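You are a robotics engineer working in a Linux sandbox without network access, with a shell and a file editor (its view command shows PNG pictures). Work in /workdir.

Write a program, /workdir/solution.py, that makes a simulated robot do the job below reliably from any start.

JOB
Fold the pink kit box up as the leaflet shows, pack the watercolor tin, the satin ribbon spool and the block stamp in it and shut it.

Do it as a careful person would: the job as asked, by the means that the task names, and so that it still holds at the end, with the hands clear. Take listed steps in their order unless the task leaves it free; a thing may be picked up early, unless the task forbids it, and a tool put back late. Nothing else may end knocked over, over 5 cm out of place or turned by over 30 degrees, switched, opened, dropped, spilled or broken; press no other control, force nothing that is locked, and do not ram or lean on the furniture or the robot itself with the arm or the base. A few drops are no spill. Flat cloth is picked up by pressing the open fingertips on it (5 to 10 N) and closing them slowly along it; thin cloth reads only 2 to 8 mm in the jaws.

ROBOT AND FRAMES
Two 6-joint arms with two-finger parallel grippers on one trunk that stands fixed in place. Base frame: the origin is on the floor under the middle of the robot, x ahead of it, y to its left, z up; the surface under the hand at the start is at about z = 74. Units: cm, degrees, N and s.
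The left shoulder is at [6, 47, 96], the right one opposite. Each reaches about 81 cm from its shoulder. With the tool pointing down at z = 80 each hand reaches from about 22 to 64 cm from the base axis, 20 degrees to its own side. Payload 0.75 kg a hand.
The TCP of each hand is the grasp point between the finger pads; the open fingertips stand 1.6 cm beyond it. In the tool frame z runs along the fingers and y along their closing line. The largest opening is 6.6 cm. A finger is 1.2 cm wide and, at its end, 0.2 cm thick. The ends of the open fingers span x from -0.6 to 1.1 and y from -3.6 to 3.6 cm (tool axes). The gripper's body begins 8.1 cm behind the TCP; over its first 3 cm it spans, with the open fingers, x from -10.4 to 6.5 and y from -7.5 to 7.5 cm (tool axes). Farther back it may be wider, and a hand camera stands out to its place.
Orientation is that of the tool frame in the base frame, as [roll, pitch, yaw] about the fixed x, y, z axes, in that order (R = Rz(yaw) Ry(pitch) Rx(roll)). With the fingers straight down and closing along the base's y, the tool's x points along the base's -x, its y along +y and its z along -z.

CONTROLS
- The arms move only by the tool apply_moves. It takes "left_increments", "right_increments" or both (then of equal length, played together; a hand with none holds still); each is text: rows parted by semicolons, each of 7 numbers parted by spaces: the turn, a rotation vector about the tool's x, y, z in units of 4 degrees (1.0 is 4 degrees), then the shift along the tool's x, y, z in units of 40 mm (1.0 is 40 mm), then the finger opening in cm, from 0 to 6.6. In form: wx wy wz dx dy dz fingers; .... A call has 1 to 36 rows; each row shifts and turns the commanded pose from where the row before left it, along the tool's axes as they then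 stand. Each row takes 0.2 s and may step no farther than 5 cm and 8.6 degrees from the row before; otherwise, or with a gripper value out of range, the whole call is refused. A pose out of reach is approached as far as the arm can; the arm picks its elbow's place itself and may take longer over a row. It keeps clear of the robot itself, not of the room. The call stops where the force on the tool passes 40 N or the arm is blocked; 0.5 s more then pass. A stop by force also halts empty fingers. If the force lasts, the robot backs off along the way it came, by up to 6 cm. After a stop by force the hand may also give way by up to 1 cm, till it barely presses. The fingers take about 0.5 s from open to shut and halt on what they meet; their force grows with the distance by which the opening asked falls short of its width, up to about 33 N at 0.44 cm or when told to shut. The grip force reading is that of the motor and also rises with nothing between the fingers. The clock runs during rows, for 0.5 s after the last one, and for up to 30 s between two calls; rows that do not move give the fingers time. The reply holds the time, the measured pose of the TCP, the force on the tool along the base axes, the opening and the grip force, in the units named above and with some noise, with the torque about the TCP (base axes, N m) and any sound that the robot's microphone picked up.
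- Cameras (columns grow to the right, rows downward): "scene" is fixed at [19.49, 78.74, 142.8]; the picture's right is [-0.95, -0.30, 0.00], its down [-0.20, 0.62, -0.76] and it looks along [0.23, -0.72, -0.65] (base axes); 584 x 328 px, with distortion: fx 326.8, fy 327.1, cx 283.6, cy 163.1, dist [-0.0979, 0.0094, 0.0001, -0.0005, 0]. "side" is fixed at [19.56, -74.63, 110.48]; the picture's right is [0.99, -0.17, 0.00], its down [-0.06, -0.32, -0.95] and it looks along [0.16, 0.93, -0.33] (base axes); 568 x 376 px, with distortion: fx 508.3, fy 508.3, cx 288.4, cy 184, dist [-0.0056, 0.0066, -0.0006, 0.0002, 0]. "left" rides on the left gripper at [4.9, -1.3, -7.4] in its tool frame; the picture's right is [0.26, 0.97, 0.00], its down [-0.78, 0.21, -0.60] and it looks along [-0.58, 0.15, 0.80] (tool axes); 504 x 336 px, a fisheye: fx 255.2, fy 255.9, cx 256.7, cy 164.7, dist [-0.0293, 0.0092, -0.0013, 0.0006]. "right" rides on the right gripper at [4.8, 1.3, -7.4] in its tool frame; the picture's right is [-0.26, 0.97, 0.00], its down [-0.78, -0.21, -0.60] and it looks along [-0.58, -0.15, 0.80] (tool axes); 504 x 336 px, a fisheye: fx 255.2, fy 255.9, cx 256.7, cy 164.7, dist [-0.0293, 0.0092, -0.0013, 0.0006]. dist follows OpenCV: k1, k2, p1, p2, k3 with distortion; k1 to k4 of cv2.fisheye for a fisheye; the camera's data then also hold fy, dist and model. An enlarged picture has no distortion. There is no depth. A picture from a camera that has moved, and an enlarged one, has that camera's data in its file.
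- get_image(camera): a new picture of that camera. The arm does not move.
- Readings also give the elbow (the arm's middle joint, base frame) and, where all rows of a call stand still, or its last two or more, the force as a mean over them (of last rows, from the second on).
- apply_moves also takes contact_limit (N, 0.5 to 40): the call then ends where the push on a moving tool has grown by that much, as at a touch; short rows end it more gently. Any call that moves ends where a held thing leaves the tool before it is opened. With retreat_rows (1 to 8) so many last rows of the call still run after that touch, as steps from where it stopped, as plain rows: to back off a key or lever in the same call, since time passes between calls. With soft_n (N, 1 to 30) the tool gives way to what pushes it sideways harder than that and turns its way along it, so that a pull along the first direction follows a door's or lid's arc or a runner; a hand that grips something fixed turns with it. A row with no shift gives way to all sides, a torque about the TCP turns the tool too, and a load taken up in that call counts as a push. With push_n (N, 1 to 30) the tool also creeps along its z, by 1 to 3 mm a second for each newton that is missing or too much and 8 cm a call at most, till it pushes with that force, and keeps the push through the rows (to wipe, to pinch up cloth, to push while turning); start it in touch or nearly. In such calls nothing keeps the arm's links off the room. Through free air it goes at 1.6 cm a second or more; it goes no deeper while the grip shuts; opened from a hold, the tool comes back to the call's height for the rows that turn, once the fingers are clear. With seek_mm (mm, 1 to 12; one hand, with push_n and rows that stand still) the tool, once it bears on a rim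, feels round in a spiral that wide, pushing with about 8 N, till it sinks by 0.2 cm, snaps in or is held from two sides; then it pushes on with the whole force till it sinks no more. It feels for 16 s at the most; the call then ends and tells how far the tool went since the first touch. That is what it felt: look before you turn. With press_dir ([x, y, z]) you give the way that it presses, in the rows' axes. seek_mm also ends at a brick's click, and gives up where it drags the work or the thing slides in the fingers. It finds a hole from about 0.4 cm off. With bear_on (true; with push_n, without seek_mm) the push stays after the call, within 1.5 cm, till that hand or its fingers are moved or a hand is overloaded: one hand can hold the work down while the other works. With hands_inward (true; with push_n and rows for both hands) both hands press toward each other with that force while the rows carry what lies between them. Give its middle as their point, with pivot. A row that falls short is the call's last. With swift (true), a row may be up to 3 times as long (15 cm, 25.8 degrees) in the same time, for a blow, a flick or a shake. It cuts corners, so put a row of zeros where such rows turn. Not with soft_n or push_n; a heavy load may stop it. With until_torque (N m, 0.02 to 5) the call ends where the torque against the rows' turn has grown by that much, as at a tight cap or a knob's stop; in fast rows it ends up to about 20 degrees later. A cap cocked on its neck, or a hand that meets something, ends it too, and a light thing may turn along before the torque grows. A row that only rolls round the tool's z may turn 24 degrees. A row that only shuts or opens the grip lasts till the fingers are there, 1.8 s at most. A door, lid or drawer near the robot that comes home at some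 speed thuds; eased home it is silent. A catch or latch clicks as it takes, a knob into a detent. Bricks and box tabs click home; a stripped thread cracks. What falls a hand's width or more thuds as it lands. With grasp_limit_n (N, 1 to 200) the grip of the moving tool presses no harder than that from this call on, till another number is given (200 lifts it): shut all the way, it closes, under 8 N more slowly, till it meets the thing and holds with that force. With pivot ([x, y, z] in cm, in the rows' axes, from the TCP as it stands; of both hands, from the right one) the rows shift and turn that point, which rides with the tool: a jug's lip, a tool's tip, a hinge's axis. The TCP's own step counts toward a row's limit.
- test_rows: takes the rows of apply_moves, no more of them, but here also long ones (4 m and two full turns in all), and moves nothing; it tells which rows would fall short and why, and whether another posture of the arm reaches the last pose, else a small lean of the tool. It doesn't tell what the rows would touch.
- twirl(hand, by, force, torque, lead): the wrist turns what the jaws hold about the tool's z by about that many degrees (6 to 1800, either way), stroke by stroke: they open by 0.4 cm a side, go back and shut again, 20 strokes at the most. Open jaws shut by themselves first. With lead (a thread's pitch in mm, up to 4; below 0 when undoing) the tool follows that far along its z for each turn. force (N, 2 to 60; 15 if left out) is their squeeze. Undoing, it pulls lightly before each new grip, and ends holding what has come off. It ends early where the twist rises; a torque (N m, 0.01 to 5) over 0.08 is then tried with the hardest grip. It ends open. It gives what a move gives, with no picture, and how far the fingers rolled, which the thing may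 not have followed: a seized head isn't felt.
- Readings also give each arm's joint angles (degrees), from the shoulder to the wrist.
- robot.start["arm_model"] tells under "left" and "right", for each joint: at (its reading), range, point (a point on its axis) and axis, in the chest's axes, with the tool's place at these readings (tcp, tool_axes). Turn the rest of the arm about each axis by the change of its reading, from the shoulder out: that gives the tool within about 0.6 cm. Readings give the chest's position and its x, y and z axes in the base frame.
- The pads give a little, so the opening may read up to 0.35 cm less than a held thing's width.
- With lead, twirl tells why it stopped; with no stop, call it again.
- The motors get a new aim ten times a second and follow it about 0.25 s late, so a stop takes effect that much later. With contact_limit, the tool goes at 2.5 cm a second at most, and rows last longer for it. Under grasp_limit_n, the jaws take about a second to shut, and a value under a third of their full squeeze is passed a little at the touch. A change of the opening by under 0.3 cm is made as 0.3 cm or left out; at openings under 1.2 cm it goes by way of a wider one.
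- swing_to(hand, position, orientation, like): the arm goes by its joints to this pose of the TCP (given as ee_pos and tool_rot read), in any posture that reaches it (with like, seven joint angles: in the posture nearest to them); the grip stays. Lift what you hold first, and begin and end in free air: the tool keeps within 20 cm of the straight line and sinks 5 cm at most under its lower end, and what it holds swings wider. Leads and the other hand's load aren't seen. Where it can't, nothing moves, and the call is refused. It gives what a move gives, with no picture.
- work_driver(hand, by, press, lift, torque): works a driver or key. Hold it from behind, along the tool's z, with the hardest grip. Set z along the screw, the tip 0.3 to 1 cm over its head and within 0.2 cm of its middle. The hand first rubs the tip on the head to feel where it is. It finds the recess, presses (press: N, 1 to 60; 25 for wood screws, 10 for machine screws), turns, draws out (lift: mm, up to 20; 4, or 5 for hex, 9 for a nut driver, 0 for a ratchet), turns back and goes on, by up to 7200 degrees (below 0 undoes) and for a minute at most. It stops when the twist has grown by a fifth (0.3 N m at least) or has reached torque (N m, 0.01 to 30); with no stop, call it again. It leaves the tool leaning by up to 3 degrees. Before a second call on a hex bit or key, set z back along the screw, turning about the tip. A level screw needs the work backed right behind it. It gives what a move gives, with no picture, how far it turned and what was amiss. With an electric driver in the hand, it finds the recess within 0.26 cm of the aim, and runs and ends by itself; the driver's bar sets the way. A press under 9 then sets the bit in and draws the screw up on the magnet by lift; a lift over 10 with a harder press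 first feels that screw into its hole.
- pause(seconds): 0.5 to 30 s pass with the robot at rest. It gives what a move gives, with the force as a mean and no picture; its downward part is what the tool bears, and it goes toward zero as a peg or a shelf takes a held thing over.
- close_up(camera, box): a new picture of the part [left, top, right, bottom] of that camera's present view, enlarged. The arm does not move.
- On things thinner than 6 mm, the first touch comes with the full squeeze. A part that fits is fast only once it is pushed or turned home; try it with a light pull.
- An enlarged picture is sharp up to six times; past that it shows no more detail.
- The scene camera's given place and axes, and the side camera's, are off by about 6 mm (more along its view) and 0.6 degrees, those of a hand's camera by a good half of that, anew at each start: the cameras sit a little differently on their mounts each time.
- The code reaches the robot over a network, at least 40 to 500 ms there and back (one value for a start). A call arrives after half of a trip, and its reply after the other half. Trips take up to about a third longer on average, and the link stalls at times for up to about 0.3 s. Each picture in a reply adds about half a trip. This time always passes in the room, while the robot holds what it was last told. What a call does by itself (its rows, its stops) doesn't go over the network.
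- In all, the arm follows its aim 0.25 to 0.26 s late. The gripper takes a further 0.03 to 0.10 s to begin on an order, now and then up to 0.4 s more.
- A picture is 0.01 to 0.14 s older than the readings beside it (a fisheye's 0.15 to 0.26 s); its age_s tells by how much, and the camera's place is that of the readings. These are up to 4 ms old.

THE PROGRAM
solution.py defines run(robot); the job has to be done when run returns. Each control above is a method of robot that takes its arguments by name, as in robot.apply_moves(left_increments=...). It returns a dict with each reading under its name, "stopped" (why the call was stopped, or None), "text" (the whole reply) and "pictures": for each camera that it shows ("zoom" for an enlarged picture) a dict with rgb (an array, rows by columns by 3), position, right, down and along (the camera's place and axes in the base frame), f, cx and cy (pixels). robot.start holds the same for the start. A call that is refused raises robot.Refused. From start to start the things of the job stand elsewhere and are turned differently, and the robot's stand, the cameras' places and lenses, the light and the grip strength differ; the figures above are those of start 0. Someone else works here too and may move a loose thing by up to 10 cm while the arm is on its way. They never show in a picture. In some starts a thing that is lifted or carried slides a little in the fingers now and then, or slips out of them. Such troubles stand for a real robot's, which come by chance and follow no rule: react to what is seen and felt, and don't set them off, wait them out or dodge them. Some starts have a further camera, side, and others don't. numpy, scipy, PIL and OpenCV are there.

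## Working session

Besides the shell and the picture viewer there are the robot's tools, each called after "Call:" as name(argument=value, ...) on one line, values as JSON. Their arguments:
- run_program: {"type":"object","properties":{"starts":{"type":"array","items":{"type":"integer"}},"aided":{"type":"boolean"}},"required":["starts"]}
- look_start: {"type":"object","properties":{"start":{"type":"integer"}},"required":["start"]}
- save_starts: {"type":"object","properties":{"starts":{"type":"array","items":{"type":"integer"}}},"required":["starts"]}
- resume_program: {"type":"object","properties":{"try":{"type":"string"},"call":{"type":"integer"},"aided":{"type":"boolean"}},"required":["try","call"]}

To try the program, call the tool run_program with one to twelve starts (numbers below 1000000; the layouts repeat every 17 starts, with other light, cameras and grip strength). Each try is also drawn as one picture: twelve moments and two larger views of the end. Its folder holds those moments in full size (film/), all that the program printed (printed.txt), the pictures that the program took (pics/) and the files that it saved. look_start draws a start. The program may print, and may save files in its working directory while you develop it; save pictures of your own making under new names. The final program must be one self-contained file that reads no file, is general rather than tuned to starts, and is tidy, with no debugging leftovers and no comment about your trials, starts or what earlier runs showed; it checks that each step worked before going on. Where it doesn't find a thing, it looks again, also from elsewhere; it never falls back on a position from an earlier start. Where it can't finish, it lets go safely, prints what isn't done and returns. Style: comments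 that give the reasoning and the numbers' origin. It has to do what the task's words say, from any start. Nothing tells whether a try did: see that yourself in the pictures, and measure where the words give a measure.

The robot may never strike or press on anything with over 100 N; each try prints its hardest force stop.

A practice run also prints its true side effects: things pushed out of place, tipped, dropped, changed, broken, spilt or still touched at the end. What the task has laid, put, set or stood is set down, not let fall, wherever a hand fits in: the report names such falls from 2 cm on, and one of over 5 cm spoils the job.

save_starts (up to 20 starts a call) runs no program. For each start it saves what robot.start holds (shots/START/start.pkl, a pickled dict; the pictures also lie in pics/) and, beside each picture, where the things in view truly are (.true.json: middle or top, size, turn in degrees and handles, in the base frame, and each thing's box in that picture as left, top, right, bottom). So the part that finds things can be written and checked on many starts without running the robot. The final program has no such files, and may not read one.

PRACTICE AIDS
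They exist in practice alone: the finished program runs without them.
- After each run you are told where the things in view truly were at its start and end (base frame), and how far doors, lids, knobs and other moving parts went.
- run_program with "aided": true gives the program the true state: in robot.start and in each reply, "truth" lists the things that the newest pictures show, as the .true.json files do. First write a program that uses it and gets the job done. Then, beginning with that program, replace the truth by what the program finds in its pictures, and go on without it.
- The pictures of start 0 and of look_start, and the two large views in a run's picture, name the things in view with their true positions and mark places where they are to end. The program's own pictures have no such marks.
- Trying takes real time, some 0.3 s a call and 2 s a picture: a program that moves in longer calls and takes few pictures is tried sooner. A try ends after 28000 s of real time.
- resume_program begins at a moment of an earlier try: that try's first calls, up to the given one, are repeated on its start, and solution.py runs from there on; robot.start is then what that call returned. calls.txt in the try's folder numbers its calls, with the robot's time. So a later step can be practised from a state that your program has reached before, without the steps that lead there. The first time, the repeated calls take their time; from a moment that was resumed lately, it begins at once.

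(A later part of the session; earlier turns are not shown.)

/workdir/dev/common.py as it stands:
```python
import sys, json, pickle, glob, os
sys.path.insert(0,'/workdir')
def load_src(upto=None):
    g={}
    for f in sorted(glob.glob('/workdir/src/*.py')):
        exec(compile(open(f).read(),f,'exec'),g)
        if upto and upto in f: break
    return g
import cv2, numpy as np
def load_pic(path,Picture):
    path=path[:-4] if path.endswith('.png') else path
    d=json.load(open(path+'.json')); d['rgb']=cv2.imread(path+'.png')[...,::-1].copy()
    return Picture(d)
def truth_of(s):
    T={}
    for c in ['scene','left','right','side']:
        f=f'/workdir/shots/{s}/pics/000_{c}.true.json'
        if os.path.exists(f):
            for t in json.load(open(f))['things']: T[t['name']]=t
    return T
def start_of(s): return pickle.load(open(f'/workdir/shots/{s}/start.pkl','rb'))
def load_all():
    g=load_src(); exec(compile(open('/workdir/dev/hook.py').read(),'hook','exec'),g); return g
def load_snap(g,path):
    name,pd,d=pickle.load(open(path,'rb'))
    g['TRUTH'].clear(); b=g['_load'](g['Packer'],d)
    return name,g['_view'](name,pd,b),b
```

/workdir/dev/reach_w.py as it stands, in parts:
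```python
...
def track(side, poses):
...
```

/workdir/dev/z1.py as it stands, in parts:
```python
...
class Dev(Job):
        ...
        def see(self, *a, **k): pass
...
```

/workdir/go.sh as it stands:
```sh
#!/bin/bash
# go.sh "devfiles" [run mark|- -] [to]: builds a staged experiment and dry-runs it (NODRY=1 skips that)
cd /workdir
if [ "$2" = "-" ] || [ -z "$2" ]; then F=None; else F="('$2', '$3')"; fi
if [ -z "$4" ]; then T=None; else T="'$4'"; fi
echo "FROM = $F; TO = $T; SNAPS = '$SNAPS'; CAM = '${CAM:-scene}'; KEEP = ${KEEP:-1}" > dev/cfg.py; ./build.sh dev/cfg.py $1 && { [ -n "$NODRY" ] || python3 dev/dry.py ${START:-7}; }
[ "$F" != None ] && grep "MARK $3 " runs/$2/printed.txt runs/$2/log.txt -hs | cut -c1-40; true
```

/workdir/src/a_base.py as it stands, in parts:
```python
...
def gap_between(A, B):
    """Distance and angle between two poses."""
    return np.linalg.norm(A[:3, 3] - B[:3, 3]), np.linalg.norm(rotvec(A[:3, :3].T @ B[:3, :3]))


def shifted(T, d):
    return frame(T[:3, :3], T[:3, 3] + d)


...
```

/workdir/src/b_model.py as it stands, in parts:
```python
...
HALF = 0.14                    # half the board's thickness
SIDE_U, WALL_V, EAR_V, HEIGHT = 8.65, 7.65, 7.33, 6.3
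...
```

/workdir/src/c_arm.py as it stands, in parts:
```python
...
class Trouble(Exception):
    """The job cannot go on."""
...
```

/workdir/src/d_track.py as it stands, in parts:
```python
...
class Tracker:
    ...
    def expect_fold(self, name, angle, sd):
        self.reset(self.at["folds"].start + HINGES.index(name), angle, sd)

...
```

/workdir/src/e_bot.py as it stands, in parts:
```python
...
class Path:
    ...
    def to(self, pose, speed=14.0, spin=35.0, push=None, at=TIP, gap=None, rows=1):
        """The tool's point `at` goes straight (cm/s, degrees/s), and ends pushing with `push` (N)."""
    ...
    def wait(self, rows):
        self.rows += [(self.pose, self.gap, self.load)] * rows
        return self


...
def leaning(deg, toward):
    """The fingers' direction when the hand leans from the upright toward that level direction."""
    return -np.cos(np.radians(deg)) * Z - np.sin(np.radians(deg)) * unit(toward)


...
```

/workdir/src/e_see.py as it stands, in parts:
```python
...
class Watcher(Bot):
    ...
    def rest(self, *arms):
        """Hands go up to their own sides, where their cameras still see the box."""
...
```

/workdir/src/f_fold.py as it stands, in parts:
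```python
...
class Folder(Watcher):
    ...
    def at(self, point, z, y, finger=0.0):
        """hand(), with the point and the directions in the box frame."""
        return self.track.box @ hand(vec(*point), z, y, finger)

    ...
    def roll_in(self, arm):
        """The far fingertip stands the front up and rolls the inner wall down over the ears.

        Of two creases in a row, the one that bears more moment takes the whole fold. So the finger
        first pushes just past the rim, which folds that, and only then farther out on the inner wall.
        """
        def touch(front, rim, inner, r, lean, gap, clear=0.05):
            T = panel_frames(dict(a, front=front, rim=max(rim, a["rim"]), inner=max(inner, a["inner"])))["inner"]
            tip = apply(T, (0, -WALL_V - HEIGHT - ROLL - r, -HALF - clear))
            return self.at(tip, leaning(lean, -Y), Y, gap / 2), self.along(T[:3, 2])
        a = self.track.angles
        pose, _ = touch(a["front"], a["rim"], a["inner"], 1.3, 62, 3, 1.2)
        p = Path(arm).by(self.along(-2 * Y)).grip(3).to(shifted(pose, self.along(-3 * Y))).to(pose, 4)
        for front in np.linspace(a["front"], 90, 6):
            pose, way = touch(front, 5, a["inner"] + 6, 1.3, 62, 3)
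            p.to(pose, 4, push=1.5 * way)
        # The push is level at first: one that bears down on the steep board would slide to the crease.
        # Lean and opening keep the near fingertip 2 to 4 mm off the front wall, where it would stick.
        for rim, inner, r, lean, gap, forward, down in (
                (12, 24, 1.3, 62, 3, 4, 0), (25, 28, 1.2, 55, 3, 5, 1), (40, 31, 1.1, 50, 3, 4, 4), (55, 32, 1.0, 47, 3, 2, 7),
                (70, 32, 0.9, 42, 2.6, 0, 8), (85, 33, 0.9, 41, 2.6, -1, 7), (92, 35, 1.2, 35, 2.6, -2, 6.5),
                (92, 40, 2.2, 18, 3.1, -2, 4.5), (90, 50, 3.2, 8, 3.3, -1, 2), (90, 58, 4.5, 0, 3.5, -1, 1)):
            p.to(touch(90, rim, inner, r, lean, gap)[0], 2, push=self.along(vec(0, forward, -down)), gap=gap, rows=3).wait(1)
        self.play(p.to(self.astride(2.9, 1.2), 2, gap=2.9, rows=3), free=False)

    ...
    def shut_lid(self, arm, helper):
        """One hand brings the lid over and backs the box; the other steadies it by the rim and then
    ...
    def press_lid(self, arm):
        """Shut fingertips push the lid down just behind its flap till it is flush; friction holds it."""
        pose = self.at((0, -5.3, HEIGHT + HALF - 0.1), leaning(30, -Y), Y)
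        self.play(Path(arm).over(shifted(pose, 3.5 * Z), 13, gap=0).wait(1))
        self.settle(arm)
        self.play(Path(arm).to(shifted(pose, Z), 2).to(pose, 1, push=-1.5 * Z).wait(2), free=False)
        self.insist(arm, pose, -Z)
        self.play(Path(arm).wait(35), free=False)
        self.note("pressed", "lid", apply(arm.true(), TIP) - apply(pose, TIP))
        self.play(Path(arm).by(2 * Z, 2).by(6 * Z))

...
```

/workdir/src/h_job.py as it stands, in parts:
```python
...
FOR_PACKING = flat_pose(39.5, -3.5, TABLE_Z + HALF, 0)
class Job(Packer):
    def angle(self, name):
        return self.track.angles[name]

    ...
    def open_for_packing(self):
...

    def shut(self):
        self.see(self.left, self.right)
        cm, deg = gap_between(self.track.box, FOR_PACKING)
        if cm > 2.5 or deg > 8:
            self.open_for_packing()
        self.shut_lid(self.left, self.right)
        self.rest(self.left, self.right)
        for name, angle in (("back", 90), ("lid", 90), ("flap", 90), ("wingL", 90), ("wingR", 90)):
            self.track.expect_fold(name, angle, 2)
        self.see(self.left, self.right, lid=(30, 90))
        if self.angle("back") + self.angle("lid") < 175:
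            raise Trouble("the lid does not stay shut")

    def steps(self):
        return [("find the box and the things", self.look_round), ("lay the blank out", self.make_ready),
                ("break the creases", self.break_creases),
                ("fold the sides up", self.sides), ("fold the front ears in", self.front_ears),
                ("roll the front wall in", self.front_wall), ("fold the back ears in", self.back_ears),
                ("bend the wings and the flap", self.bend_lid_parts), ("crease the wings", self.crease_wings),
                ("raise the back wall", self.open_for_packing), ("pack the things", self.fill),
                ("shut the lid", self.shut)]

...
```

```bash
cd /workdir; cd dev; python3 v3.py ../runs/070_start4/s/276_see.pk; cat ../src/d_track.py
```

```text
[('scene', 584, 327), ('side', 568, 377), ('left', 504, 336)]
true sideL=91 frontearL=90? backearL=89 sideR=91 frontearR=90 backearR=88 front=90 rim=82 inner=99 back=-0? lid=-0 wingL=60? wingR=94 flap=56
fit 0.20s share 0.71 score 450 sideL=90 frontearL=90 backearL=83 sideR=90 frontearR=90 backearR=89 front=90 rim=84 inner=96 back=2 lid=-0 wingL=61 wingR=93 flap=60


# ---------------------------------------------------------------- finding the box in pictures

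TABLE_Z = 74.0
LOCKED = 0.01       # how well the angle of a fold is known that the tabs hold fast
PINK = 0.085        # a tint halfway between the table's and the box's


def sample(image, px):
    return map_coordinates(image, [px[..., 1], px[..., 0]], order=int(image.dtype != bool), mode="nearest")


def peak(values, offsets):
    """For each row the offset and height of its highest inner value, refined by a parabola."""
    k, i = values[:, 1:-1].argmax(1) + 1, np.arange(len(values))
    a, b, c = values[i, k - 1], values[i, k], values[i, k + 1]
    fine = np.clip(0.5 * (a - c) / np.minimum(a - 2 * b + c, -1e-6), -1, 1)
    return offsets[k] + fine * (offsets[1] - offsets[0]), b


def image_normals(project, pts, along, outward):
    px = project(pts)
    t, o = project(pts + 0.03 * along) - px, project(pts + 0.03 * outward) - px
    n = np.stack([t[:, 1], -t[:, 0]], 1)
    n /= np.maximum(np.linalg.norm(n, axis=1, keepdims=True), 1e-9)
    return px, n * np.where((n * o).sum(1) < 0, -1, 1)[:, None]


def seat_camera(arm, pic):
    """The camera's error on its mount, from the outline of the open fingers; None if unclear."""
    pts, along, out = [], [], []
    for s in (-1, 1):
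        # The fingers' outline as this camera sees it: outer edge, end edge, inner edge (tool frame).
        for a, b, o, n in (((0.87, 3.71, 1.3), (1.33, 4.62, -0.9), Z, 10), ((0.62, 3.307, 1.6), (0.04, 3.307, 1.6), Z, 6),
                           ((-0.29, 3.35, 1.2), (-1.58, 3.7, -2.4), -Y, 12)):
            a, b = vec(*a) * (1, s, 1), vec(*b) * (1, s, 1)
            pts += list(np.linspace(a, b, n))
            along += [unit(b - a)] * n
            out += [o * (1, s, 1)] * n
    pts, along, out = map(np.array, (pts, along, out))
    grey = cv2.GaussianBlur(pic.rgb.astype(np.float32).mean(2), (0, 0), 0.7)
    seat = inv(arm.read) @ pic.pose
    x = np.zeros(6)
    for reach in (30, 25, 15, 8, 4, 3):
        px, n = image_normals(lambda p: pic.project(p, nudged(seat, x)), pts, along, out)
        s = np.arange(-reach - 1, reach + 1.01, 0.5)
        prof = sample(grey, px[:, None] + n[:, None] * s[:, None])
        d, step = peak(prof[:, 4:] - prof[:, :-4], s[2:-2])
        ok, c = step > 15, max(reach / 2, 1.5)

        def residuals(x):
            e = (((pic.project(pts, nudged(seat, x)) - px) * n).sum(1) - d)[ok] / 0.5
            return np.r_[np.sign(e) * c * np.sqrt(np.log1p((e / c) ** 2)), x / vec(.35, .35, .35, .3, .3, .3)]
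        x = least_squares(residuals, x).x
    good = np.sum(np.abs(residuals(x)[:-6]) < 1)
    return nudged(seat, x) @ inv(seat) if good > 0.75 * len(pts) else None


def ancestors(name):
    return [] if name == "floor" else ancestors(PANELS[name].parent) + [name]


MOVED_BY = np.array([[h in ancestors(n) for h in HINGES] for n in PANELS], float)


class View(Picture):
    """A picture with its camera's name, the arm's posture, and what is pink or robot in it."""

    def __init__(self, data, name, arm=None):
        super().__init__(data)
        self.name = name
        if arm:
            self.read, self.basis = arm.read, arm.offset_basis(arm.q)
        self.classify()

    def classify(self):
        rgb = cv2.GaussianBlur(self.rgb.astype(np.float32), (0, 0), 0.7)
        bright = rgb.max(2)
        level = np.percentile(bright, 85)
        # Magenta against green: near 0 for wood, grey and black, and linear in a blur's mix.
        self.pink = (rgb[..., 0] + rgb[..., 2]) / 2 - rgb[..., 1]
        smooth = cv2.GaussianBlur(rgb, (0, 0), 1.5)
        dark = (bright < 0.3 * level) | ((bright < 0.6 * level) & (np.ptp(smooth, axis=2) < 0.25 * bright))
        self.robot = cv2.dilate(cv2.morphologyEx(dark.astype(np.uint8), cv2.MORPH_OPEN, np.ones((7, 7))), np.ones((5, 5))) > 0
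        self.wood = (smooth[..., 1] - smooth[..., 2] > 0.13 * bright) & ~self.robot
        tint = self.pink / (bright + 20)
        self.tint = tint - (np.median(tint[self.wood]) if self.wood.mean() > 0.02 else -0.03)     # the table's is 0

    def plan(self, image, pose, T, lo, hi, step):
        """An image of this view laid on the xy plane of frame T (rows: y), and where that is in sight."""
        gx, gy = np.meshgrid(np.arange(lo[0], hi[0], step), np.arange(lo[1], hi[1], step))
        px = self.project(apply(T, np.stack([gx, gy, 0 * gx], -1)), pose).astype(np.float32)
        return cv2.remap(image, px[..., 0], px[..., 1], cv2.INTER_LINEAR), self.inside(px, 1)


class Edges:
    """The places in a view where, by the model, pink ends: at a cut edge or at a fold's skyline."""

    def __init__(self, view, pose, box, angles):
        self.view, self.pose, self.box, self.frames = view, pose, box, panel_frames(angles)
        panel, face = EDGE_PANEL, EDGE_FACE
        R = np.array([(box @ self.frames[n])[:3, :3] for n in PANELS])[panel]
        out, normal = np.einsum("nij,nj->ni", R, EDGE_NORMAL), R[:, :, 2]
        W = apply(box, place(self.frames, panel, EDGE_POINT))
        sight = W - pose[:3, 3]
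        distance = np.linalg.norm(sight, axis=1)
        sight /= distance[:, None]
        across = np.cross(np.cross(out, normal), sight)
        across /= np.maximum(np.linalg.norm(across, axis=1, keepdims=True), 1e-6)
        # The bare edge of the board isn't pink: where it shows, both its sides are ends of pink.
        bare = (face != 0) & ((out * sight).sum(1) < 0)
        way = np.where(bare[:, None], -face[:, None] * normal, out)
        across *= np.sign((across * way).sum(1))[:, None]
        W += HALF * np.where((face == 0)[:, None], across, face[:, None] * normal)
        px = view.project(W, pose)
        moves = np.stack([view.project(W + 0.02 * a, pose) - px for a in np.eye(3)], 1) / 0.02
        t = np.einsum("nij,ni->nj", moves, np.cross(out, normal))
        n = np.c_[t[:, 1], -t[:, 0]] / np.maximum(np.linalg.norm(t, axis=1, keepdims=True), 1e-9)
        n *= np.sign(np.einsum("nij,ni,nj->n", moves, across, n))[:, None]
        g = np.einsum("nij,nj->ni", moves, n)       # pixels across the edge for a cm
        width = 2 * HALF * np.abs((g * normal).sum(1)) * bare
        ok = view.inside(px, 4) & ((face * (normal * sight).sum(1) <= 0) | (width > 2))
        i = np.flatnonzero(ok)
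        scale = np.linalg.norm(g[i], axis=1)

        def depth(d):
            rays = view.rays(px[i] + n[i] * d[:, None], inv(box) @ pose)
            return first_panel(self.frames, apply(inv(box), pose[:3, 3]), rays)
        inner = depth(-np.maximum(2.5, np.where(face[i] == 0, 0.3, 0.08) * scale))
        outer = depth(np.maximum(2.5, 0.1 * scale))
        ok[i] = np.isfinite(inner) & (inner > distance[i] - 1) & (
            np.isinf(outer) | ((width[i] > 2.5) & (outer > distance[i] - 1)))
        ok &= ~view.robot[tuple(np.clip(px[:, ::-1], 0, (view.h - 1, view.w - 1)).astype(int).T)]
        self.panel, self.W, self.px, self.n, self.g = panel[ok], W[ok], px[ok], n[ok], g[ok]
        self.sd = np.hypot(0.4, 0.03 * np.linalg.norm(self.g, axis=1))

    def find(self, reach):
        """For each place the offset (pixels) of the best end of pink within reach, and if there is one."""
        most = np.ceil(reach.max(initial=3)) + 3
        s = np.arange(-most, most + 0.01, 0.5)
        q = self.px[:, None] + self.n[:, None] * s[:, None]
        pink, tint, free = (sample(im, q) for im in (self.view.pink, self.view.tint, ~self.view.robot))
        end = (tint[:, :-8] > PINK) & (tint[:, 8:] < 0.7 * tint[:, :-8]) & free[:, 4:-4]
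        off = s[4:-4] / reach[:, None]
        drop = pink[:, 2:-6] - pink[:, 6:-2]
        i = np.arange(len(drop))
        k = (drop * end * (np.abs(off) <= 1) * (1 - 0.6 * off ** 2))[:, 1:-1].argmax(1) + 1
        near = np.clip(k[:, None] + np.arange(-2, 3), 0, drop.shape[1] - 1)
        d, height = peak(drop[i[:, None], near], np.arange(-1, 1.1, 0.5))
        return s[4:-4][k] + d, end[i, k] & (np.abs(off[i, k]) <= 1) & (height > 4)

    def match(self, cov):
        """Offsets of the edges found, with their weights and their change with camera, box and folds."""
        def turned(point):
            return np.radians(np.cross(self.W - point, self.g))
        hinges = [(self.box @ self.frames[h], PANELS[h]) for h in HINGES]
        folds = np.array([turned(apply(T, p.hinge)) @ (T[:3, :3] @ p.axis) for T, p in hinges]).T
        J = np.hstack([-self.g, -turned(self.pose[:3, 3]), self.g, turned(self.box[:3, 3]), folds * MOVED_BY[self.panel]])
        d, found = self.find(np.clip(2.5 * np.sqrt(np.einsum("ij,jk,ik->i", J, cov, J)) + 3 * self.sd + 1, 0, 45))
        self.met = found & (np.abs(d) < 3 * self.sd)
        return J[found], d[found], self.sd[found] ** -2


def box_frame(b):
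    return frame(from_rotvec((b[3], b[4], 0)) @ rot(Z, b[5]), b[:3])


class Tracker:
    """One Kalman filter over the arms' offsets, the fixed cameras' errors, the box and its folds."""

    def __init__(self, arms):
        self.arms = arms
        parts = [("left", Arm.OFFSET_SD), ("right", Arm.OFFSET_SD), ("scene", [0.7] * 3 + [0.5] * 3),
                 ("side", [0.7] * 3 + [0.5] * 3), ("box", [2, 2, 0.03, 0.02, 0.02, 4]), ("folds", [0.1] * len(HINGES))]
        self.at, n = {}, 0
        for name, sd in parts:
            self.at[name] = slice(n, n + len(sd))
            n += len(sd)
        self.x = np.zeros(n)
        self.x[self.at["box"].start + 2] = TABLE_Z + HALF
        self.cov = np.diag(np.concatenate([sd for _, sd in parts]) ** 2)
        self.panel, self.met = np.zeros(0, int), np.zeros(0, bool)      # the last fit's edge places

    def copy(self):
        other = copy.copy(self)
        other.x, other.cov = self.x.copy(), self.cov.copy()
        return other

    @property
    def box(self):
        return box_frame(self.x[self.at["box"]])

    @property
    def angles(self):
        return dict(zip(HINGES, self.x[self.at["folds"]]))

    def reset(self, i, value, sd):
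        self.cov[i, :] = self.cov[:, i] = 0
        self.x[i], self.cov[i, i] = value, sd ** 2

    def expect_fold(self, name, angle, sd):
        self.reset(self.at["folds"].start + HINGES.index(name), angle, sd)

    def loosen(self, cm=0.8, deg=2.5):
        """Between two looks the box may have slid, and its bent creases may have crept."""
        i = np.r_[self.at["box"].start + np.array([0, 1, 5]), self.at["folds"]]
        creeps = (np.abs(self.x[i[3:]]) > 3) & (self.cov[i[3:], i[3:]] > (2 * LOCKED) ** 2)
        self.cov[i, i] += np.r_[cm, cm, deg, 1.0 * creeps] ** 2

    def corners(self):
        frames = panel_frames(self.angles)
        return np.vstack([apply(self.box @ frames[n], np.c_[p.outline, 0 * p.outline[:, 0]]) for n, p in PANELS.items()])

    def camera(self, view):
        """A view's true pose, how it changes with the state, and what no model explains (sd)."""
        H, at = np.zeros((6, len(self.x))), self.at[view.name]
        if view.name in self.arms:
            tool = nudged(view.read, view.basis @ self.x[at])
            pose = tool @ self.arms[view.name].mount @ inv(view.read) @ view.pose
            H[:, at] = carried(pose[:3, 3] - tool[:3, 3]) @ view.basis
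            return pose, H, [0.05] * 3 + [0.12] * 3
        H[:, at] = np.eye(6)
        return nudged(view.pose, self.x[at]), H, [0.01] * 6

    def place_box(self, pose, cm, deg):
        i = self.at["box"].start
        for k, value, sd in ((0, pose[0, 3], cm), (1, pose[1, 3], cm), (5, yaw_of(pose), deg)):
            self.reset(i + k, value, sd)

    def fitted(self, views, rounds=6):
        """A copy whose model edges are fitted to these views."""
        poses, H, sd = zip(*[self.camera(view) for view in views])
        rest, n = np.eye(len(self.x))[self.at["box"].start:], 6 * len(views)
        H = np.vstack([*H, rest])
        S = H @ self.cov @ H.T + np.diag(np.concatenate([*sd, np.zeros(len(rest))]) ** 2)
        z0 = np.r_[np.zeros(n), rest @ self.x]
        z, Si, C = z0.copy(), np.linalg.inv(S), S
        picks = [np.eye(len(z))[np.r_[i:i + 6, n:len(z)]] for i in range(0, n, 6)]      # each view's unknowns
        for k in range(rounds):
            wide = S * 0.25 ** k        # the search narrows as the fit settles
            box, angles = box_frame(z[n:n + 6]), dict(zip(HINGES, z[n + 6:]))
            edges = [Edges(view, nudged(pose, P[:6] @ z), box, angles) for view, pose, P in zip(views, poses, picks)]
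            J, d, w = zip(*[e.match(P @ (wide + 0.1 * C) @ P.T) for e, P in zip(edges, picks)])
            J, d, w = np.vstack([j @ P for j, P in zip(J, picks)]), np.concatenate(d), np.concatenate(w)
            scale, step = 1 + 0.15 * ((J @ wide) * J).sum(1) * w, np.zeros(len(z))
            for _ in range(4):
                # Cauchy weights; neighbours share their errors, so each counts as a quarter.
                rw = w / (1 + (d - J @ step) ** 2 * w / (2 * scale)) * 0.25
                C = np.linalg.inv(Si + (J.T * rw) @ J)
                step = C @ ((J.T * rw) @ d - Si @ (z - z0))
            z += step
        new, K = self.copy(), self.cov @ H.T @ Si
        new.x += K @ (z - z0)
        new.cov -= K @ (S - C) @ K.T
        new.panel, new.met = np.concatenate([e.panel for e in edges]), np.concatenate([e.met for e in edges])
        return new

    def share(self, fold=None):
        """How many of the edge places in sight the fit has met: of all, or of those that a fold moves."""
        met = self.met if fold is None else self.met[MOVED_BY[self.panel, HINGES.index(fold)] > 0]
        return met.sum() / max(len(met), 40 if fold is None else 8)

    def score(self):
        return self.met.sum() - 0.7 * (~self.met).sum()

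    def search(self, view, near=None):
        """Where on the table the box's outline covers most pink and has least around it: pose, score."""
        pose, step, lo = self.camera(view)[0], 0.5, vec(-15, -55)
        plane = frame(p=(0, 0, TABLE_Z + 2 * HALF))
        tint = np.clip(view.tint / PINK - 1, -1, 1) * ~view.robot
        tint, seen = view.plan(tint.astype(np.float32), pose, plane, lo, (105, 95), step)
        tint, best = tint * seen, (None, 0)
        frames = panel_frames(self.angles)
        at = self.box[:3, 3] if near else vec(42, 15, TABLE_Z)
        for yaw in yaw_of(self.box) + np.arange(-near, near + 1, 2) if near else np.arange(-180, 180, 4):
            shape = np.zeros((160, 160), np.uint8)
            for n, p in PANELS.items():
                rays = apply(flat_pose(*at, yaw) @ frames[n], np.c_[p.outline, 0 * p.outline[:, 0]]) - pose[:3, 3]
                cast = pose[:3, 3] + rays * (plane[2, 3] - pose[2, 3]) / np.minimum(rays[:, 2:], -1)
                cv2.fillPoly(shape, [np.round(((cast - at)[:, :2] / step + 80) * 8).astype(np.int32)], 1, shift=3)
            template = 2.0 * shape - cv2.dilate(shape, np.ones((13, 13)))
            fit = cv2.matchTemplate(tint, template.astype(np.float32), cv2.TM_CCORR) / np.abs(template).sum()
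            _, score, _, corner = cv2.minMaxLoc(fit)
            if score > best[1]:
                best = flat_pose(*lo + (vec(*corner) + 80) * step, TABLE_Z + HALF, yaw), score
        return best
```

View /workdir/pics/m.png

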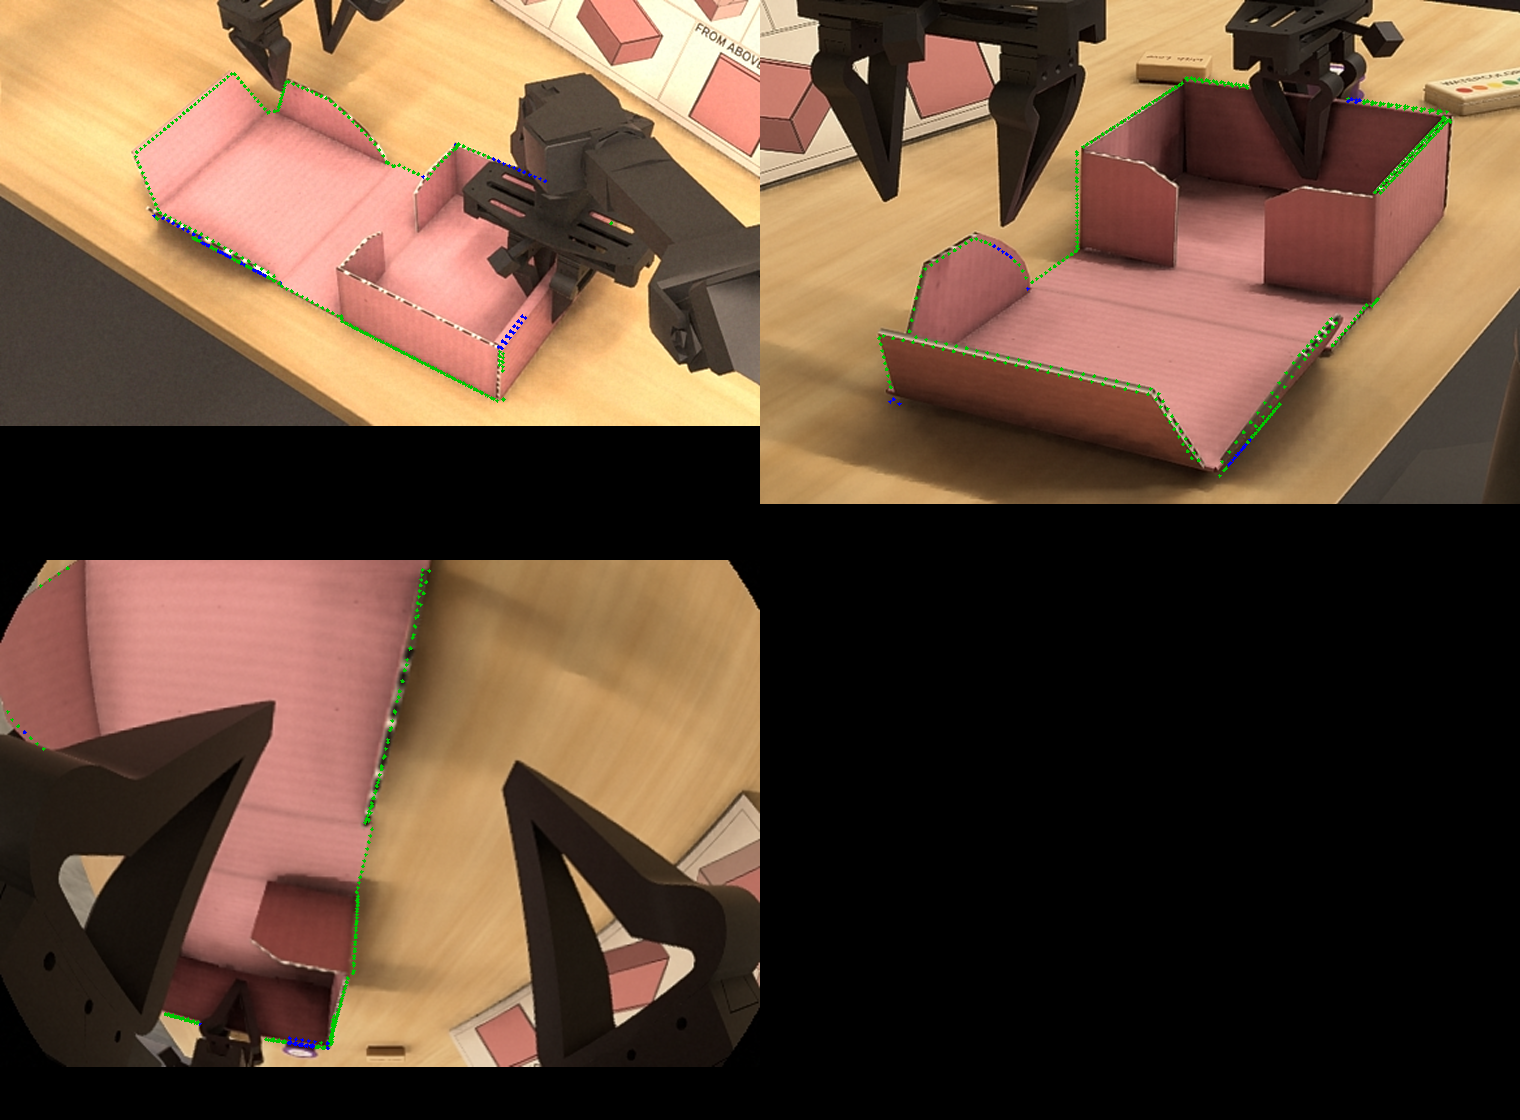

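```bash
cd /workdir; tail -22 runs/066_start4/log.txt | cut -c1-170; grep -h -A14 "MARK fill" runs/061_start18/printed.txt | cut -c1-170
```

```text
   see[349] 0.94 [39.0, -2.8] 1.0 err [ 0.34 -0.52 -0.7 ] back=38.0  
MARK open_for_packing call 354 t=766.9 box [39.0, -2.8, 74.1] 1.0 tilt 0 
   spot[357] spool 0.89 [-0.17 -0.6  -0.  ] [46.9, -23.8, 74.8]
   spot[359] spool 0.94 [-0.1 -0.6 -0. ] [46.9, -23.8, 74.8]
   move right spool [ 46.73 -24.4 ] lean 8 -> [42.11  0.19] 70 ([41.7, 0.8, 75.1], 105.0, 0) True
   spot[371] spool 0.93 [ 0.28 -0.55  0.  ] [41.7, 0.8, 75.1]
   spot[373] stamp 0.86 [-0.09 -0.73 -1.  ] [59.0, -21.4, 74.8]
   spot[375] stamp 0.87 [-0.02 -0.71 -1.  ] [59.0, -21.4, 74.8]
   move right stamp [ 58.91 -22.13] lean 8 -> [42.34 -6.02] -90 ([42.4, -5.4, 75.1], 91.0, 0) True
   spot[387] stamp 0.59 [ 0.02 -0.7  -1.  ] [42.4, -5.4, 75.1]
   move right r tin [ 35.42 -28.82] lean 0 -> [36.58 -3.15] -90 ([36.5, -2.7, 75.1], -89.0, 0) True
   spot[404] r tin 0.80 [ 0.22 -0.45 -1.  ] [36.5, -2.7, 75.1]
MARK fill call 404 t=852.9 box [39.0, -2.8, 74.1] 1.0 tilt 0 
   . lid lid box [39.0, -2.8, 74.1] 1.0 tilt 0 backearL=90.0 backearR=90.0 back=90.4 lid=54.4
   . ready lid box [38.8, -3.3, 74.1] 1.0 tilt 0 
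   . tuck lid box [38.9, -3.2, 74.1] 1.0 tilt 0 back=86.4 lid=61.2 flap=102.1
   . tuck lid box [38.9, -3.2, 74.1] 1.0 tilt 0 lid=75.8
   . tuck lid box [38.9, -3.2, 74.1] 1.0 tilt 0 flap=95.9
   . home lid box [38.9, -3.2, 74.1] 1.0 tilt 0 back=87.5 lid=84.6 flap=93.4
   . pressed lid [-0.18 -0.12 -0.41] box [38.9, -3.2, 74.1] 1.0 tilt 0 lid=93.9 flap=86.0
   see[431] 0.85 [38.9, -3.2] 1.0 err [ 0.34 -0.53 -0.39]  !! wingL 88 not 95
MARK shut call 431 t=915.6 box [38.9, -3.2, 74.1] 1.0 tilt 0 
MARK fill call 552 t=1119.2 box [39.4, -3.3, 74.1] 0.0 tilt 0 
   see[556] 0.91 [39.4, -3.3] 0.0 err [ 0.09 -0.03 -0.1 ]  !! frontearL 83 not 90, frontearR 83 not 90, rim 63 not 84, inner 78 not 95
   . lid lid box [39.4, -3.3, 74.2] 0.0 tilt 0 backearL=90.0 backearR=90.0 front=90.3 back=90.4 lid=52.7
   . ready lid box [39.1, -3.8, 74.1] 0.0 tilt 0 front=89.6
   . tuck lid box [39.1, -3.7, 74.1] 0.0 tilt 0 back=84.4 lid=62.7 flap=102.3
   . tuck lid box [39.1, -3.7, 74.1] 0.0 tilt 0 back=86.5 lid=75.1 flap=103.6
   . tuck lid box [39.1, -3.7, 74.1] 0.0 tilt 0 flap=95.9
   . home lid box [39.1, -3.8, 74.1] 0.0 tilt 0 back=87.9 lid=83.0 flap=94.5
   . pressed lid box [39.1, -3.8, 74.1] 0.0 tilt 0 lid=94.5 wingR=97.9 flap=85.4
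   see[574] 0.86 [39.1, -3.8] 0.0 err [ 0.12  0.02 -0.15]  !! frontearL 83 not 90, frontearR 83 not 90, rim 63 not 84, inner 77 not 95, wingL 90 not 97, wingR 90 not 98
MARK shut call 574 t=1176.0 box [39.1, -3.8, 74.1] 0.0 tilt 0 
```

```bash
cd /workdir; python3 - <<'E'
s=open('src/f_fold.py').read()
s=s.replace("pose = self.at((0, -5.3, HEIGHT + HALF - 0.1), leaning(30, -Y), Y)","pose = self.at((0, -5.3, HEIGHT + HALF + 0.1), leaning(30, -Y), Y)")
s=s.replace(".to(shifted(pose, Z), 2).to(pose, 1, push=-1.5 * Z).wait(2), free=False)",".to(shifted(pose, Z), 2).to(pose, 1).wait(2), free=False)")
s=s.replace("""                p.to(touch""","""                p.to(touch""")
open('src/f_fold.py','w').write(s)
s=open('src/h_job.py').read()
a=s.index("    def shut(self):"); b=s.index("    def steps(self):")
s=s[:a]+'''    def shut(self):
        def ajar():
            return 180 - self.angle("back") - self.angle("lid")
        self.see(self.left, self.right)
        self.tries["lid"] += 1
        if ajar() < 15:
            self.press_lid(self.right)
        else:
            cm, deg = gap_between(self.track.box, FOR_PACKING)
            if cm > 2.5 or deg > 8:
                self.open_for_packing()
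            self.shut_lid(self.left, self.right)
        self.rest(self.left, self.right)
        for name in ("back", "lid", "flap", "wingL", "wingR"):
            self.track.expect_fold(name, 90, 2)
        self.see(self.left, self.right, lid=(30, 90))
        if ajar() > 3:
            raise Trouble("the lid does not stay shut")

'''+s[b:]
open('src/h_job.py','w').write(s)
E
sed -i 's/^        if .pink kit box. not in TRUTH: return print/        if '"'pink kit box'"' not in TRUTH: return print/' dev/z1.py; ./go.sh dev/z1.py - -
```

```text
  !! bend:1843/pinch_up:1313 step -22.4 left row 13/26 q [ 46.  41.  95. -64.  20.  11.]
  !! bend:1843/pinch_up:1316 step -25.7 left row 6/12 q [ 44.  37.  91. -30.  26. -24.]
  !! bend:1843/fold_ear:1382 hands 3.0 row 57/78
  !! bend:1843/fold_over:1345 step -27.4 left row 21/40 q [ 32.  27. 118. -76.  20.  14.]
dry ok: 156 moves, 657 s
```

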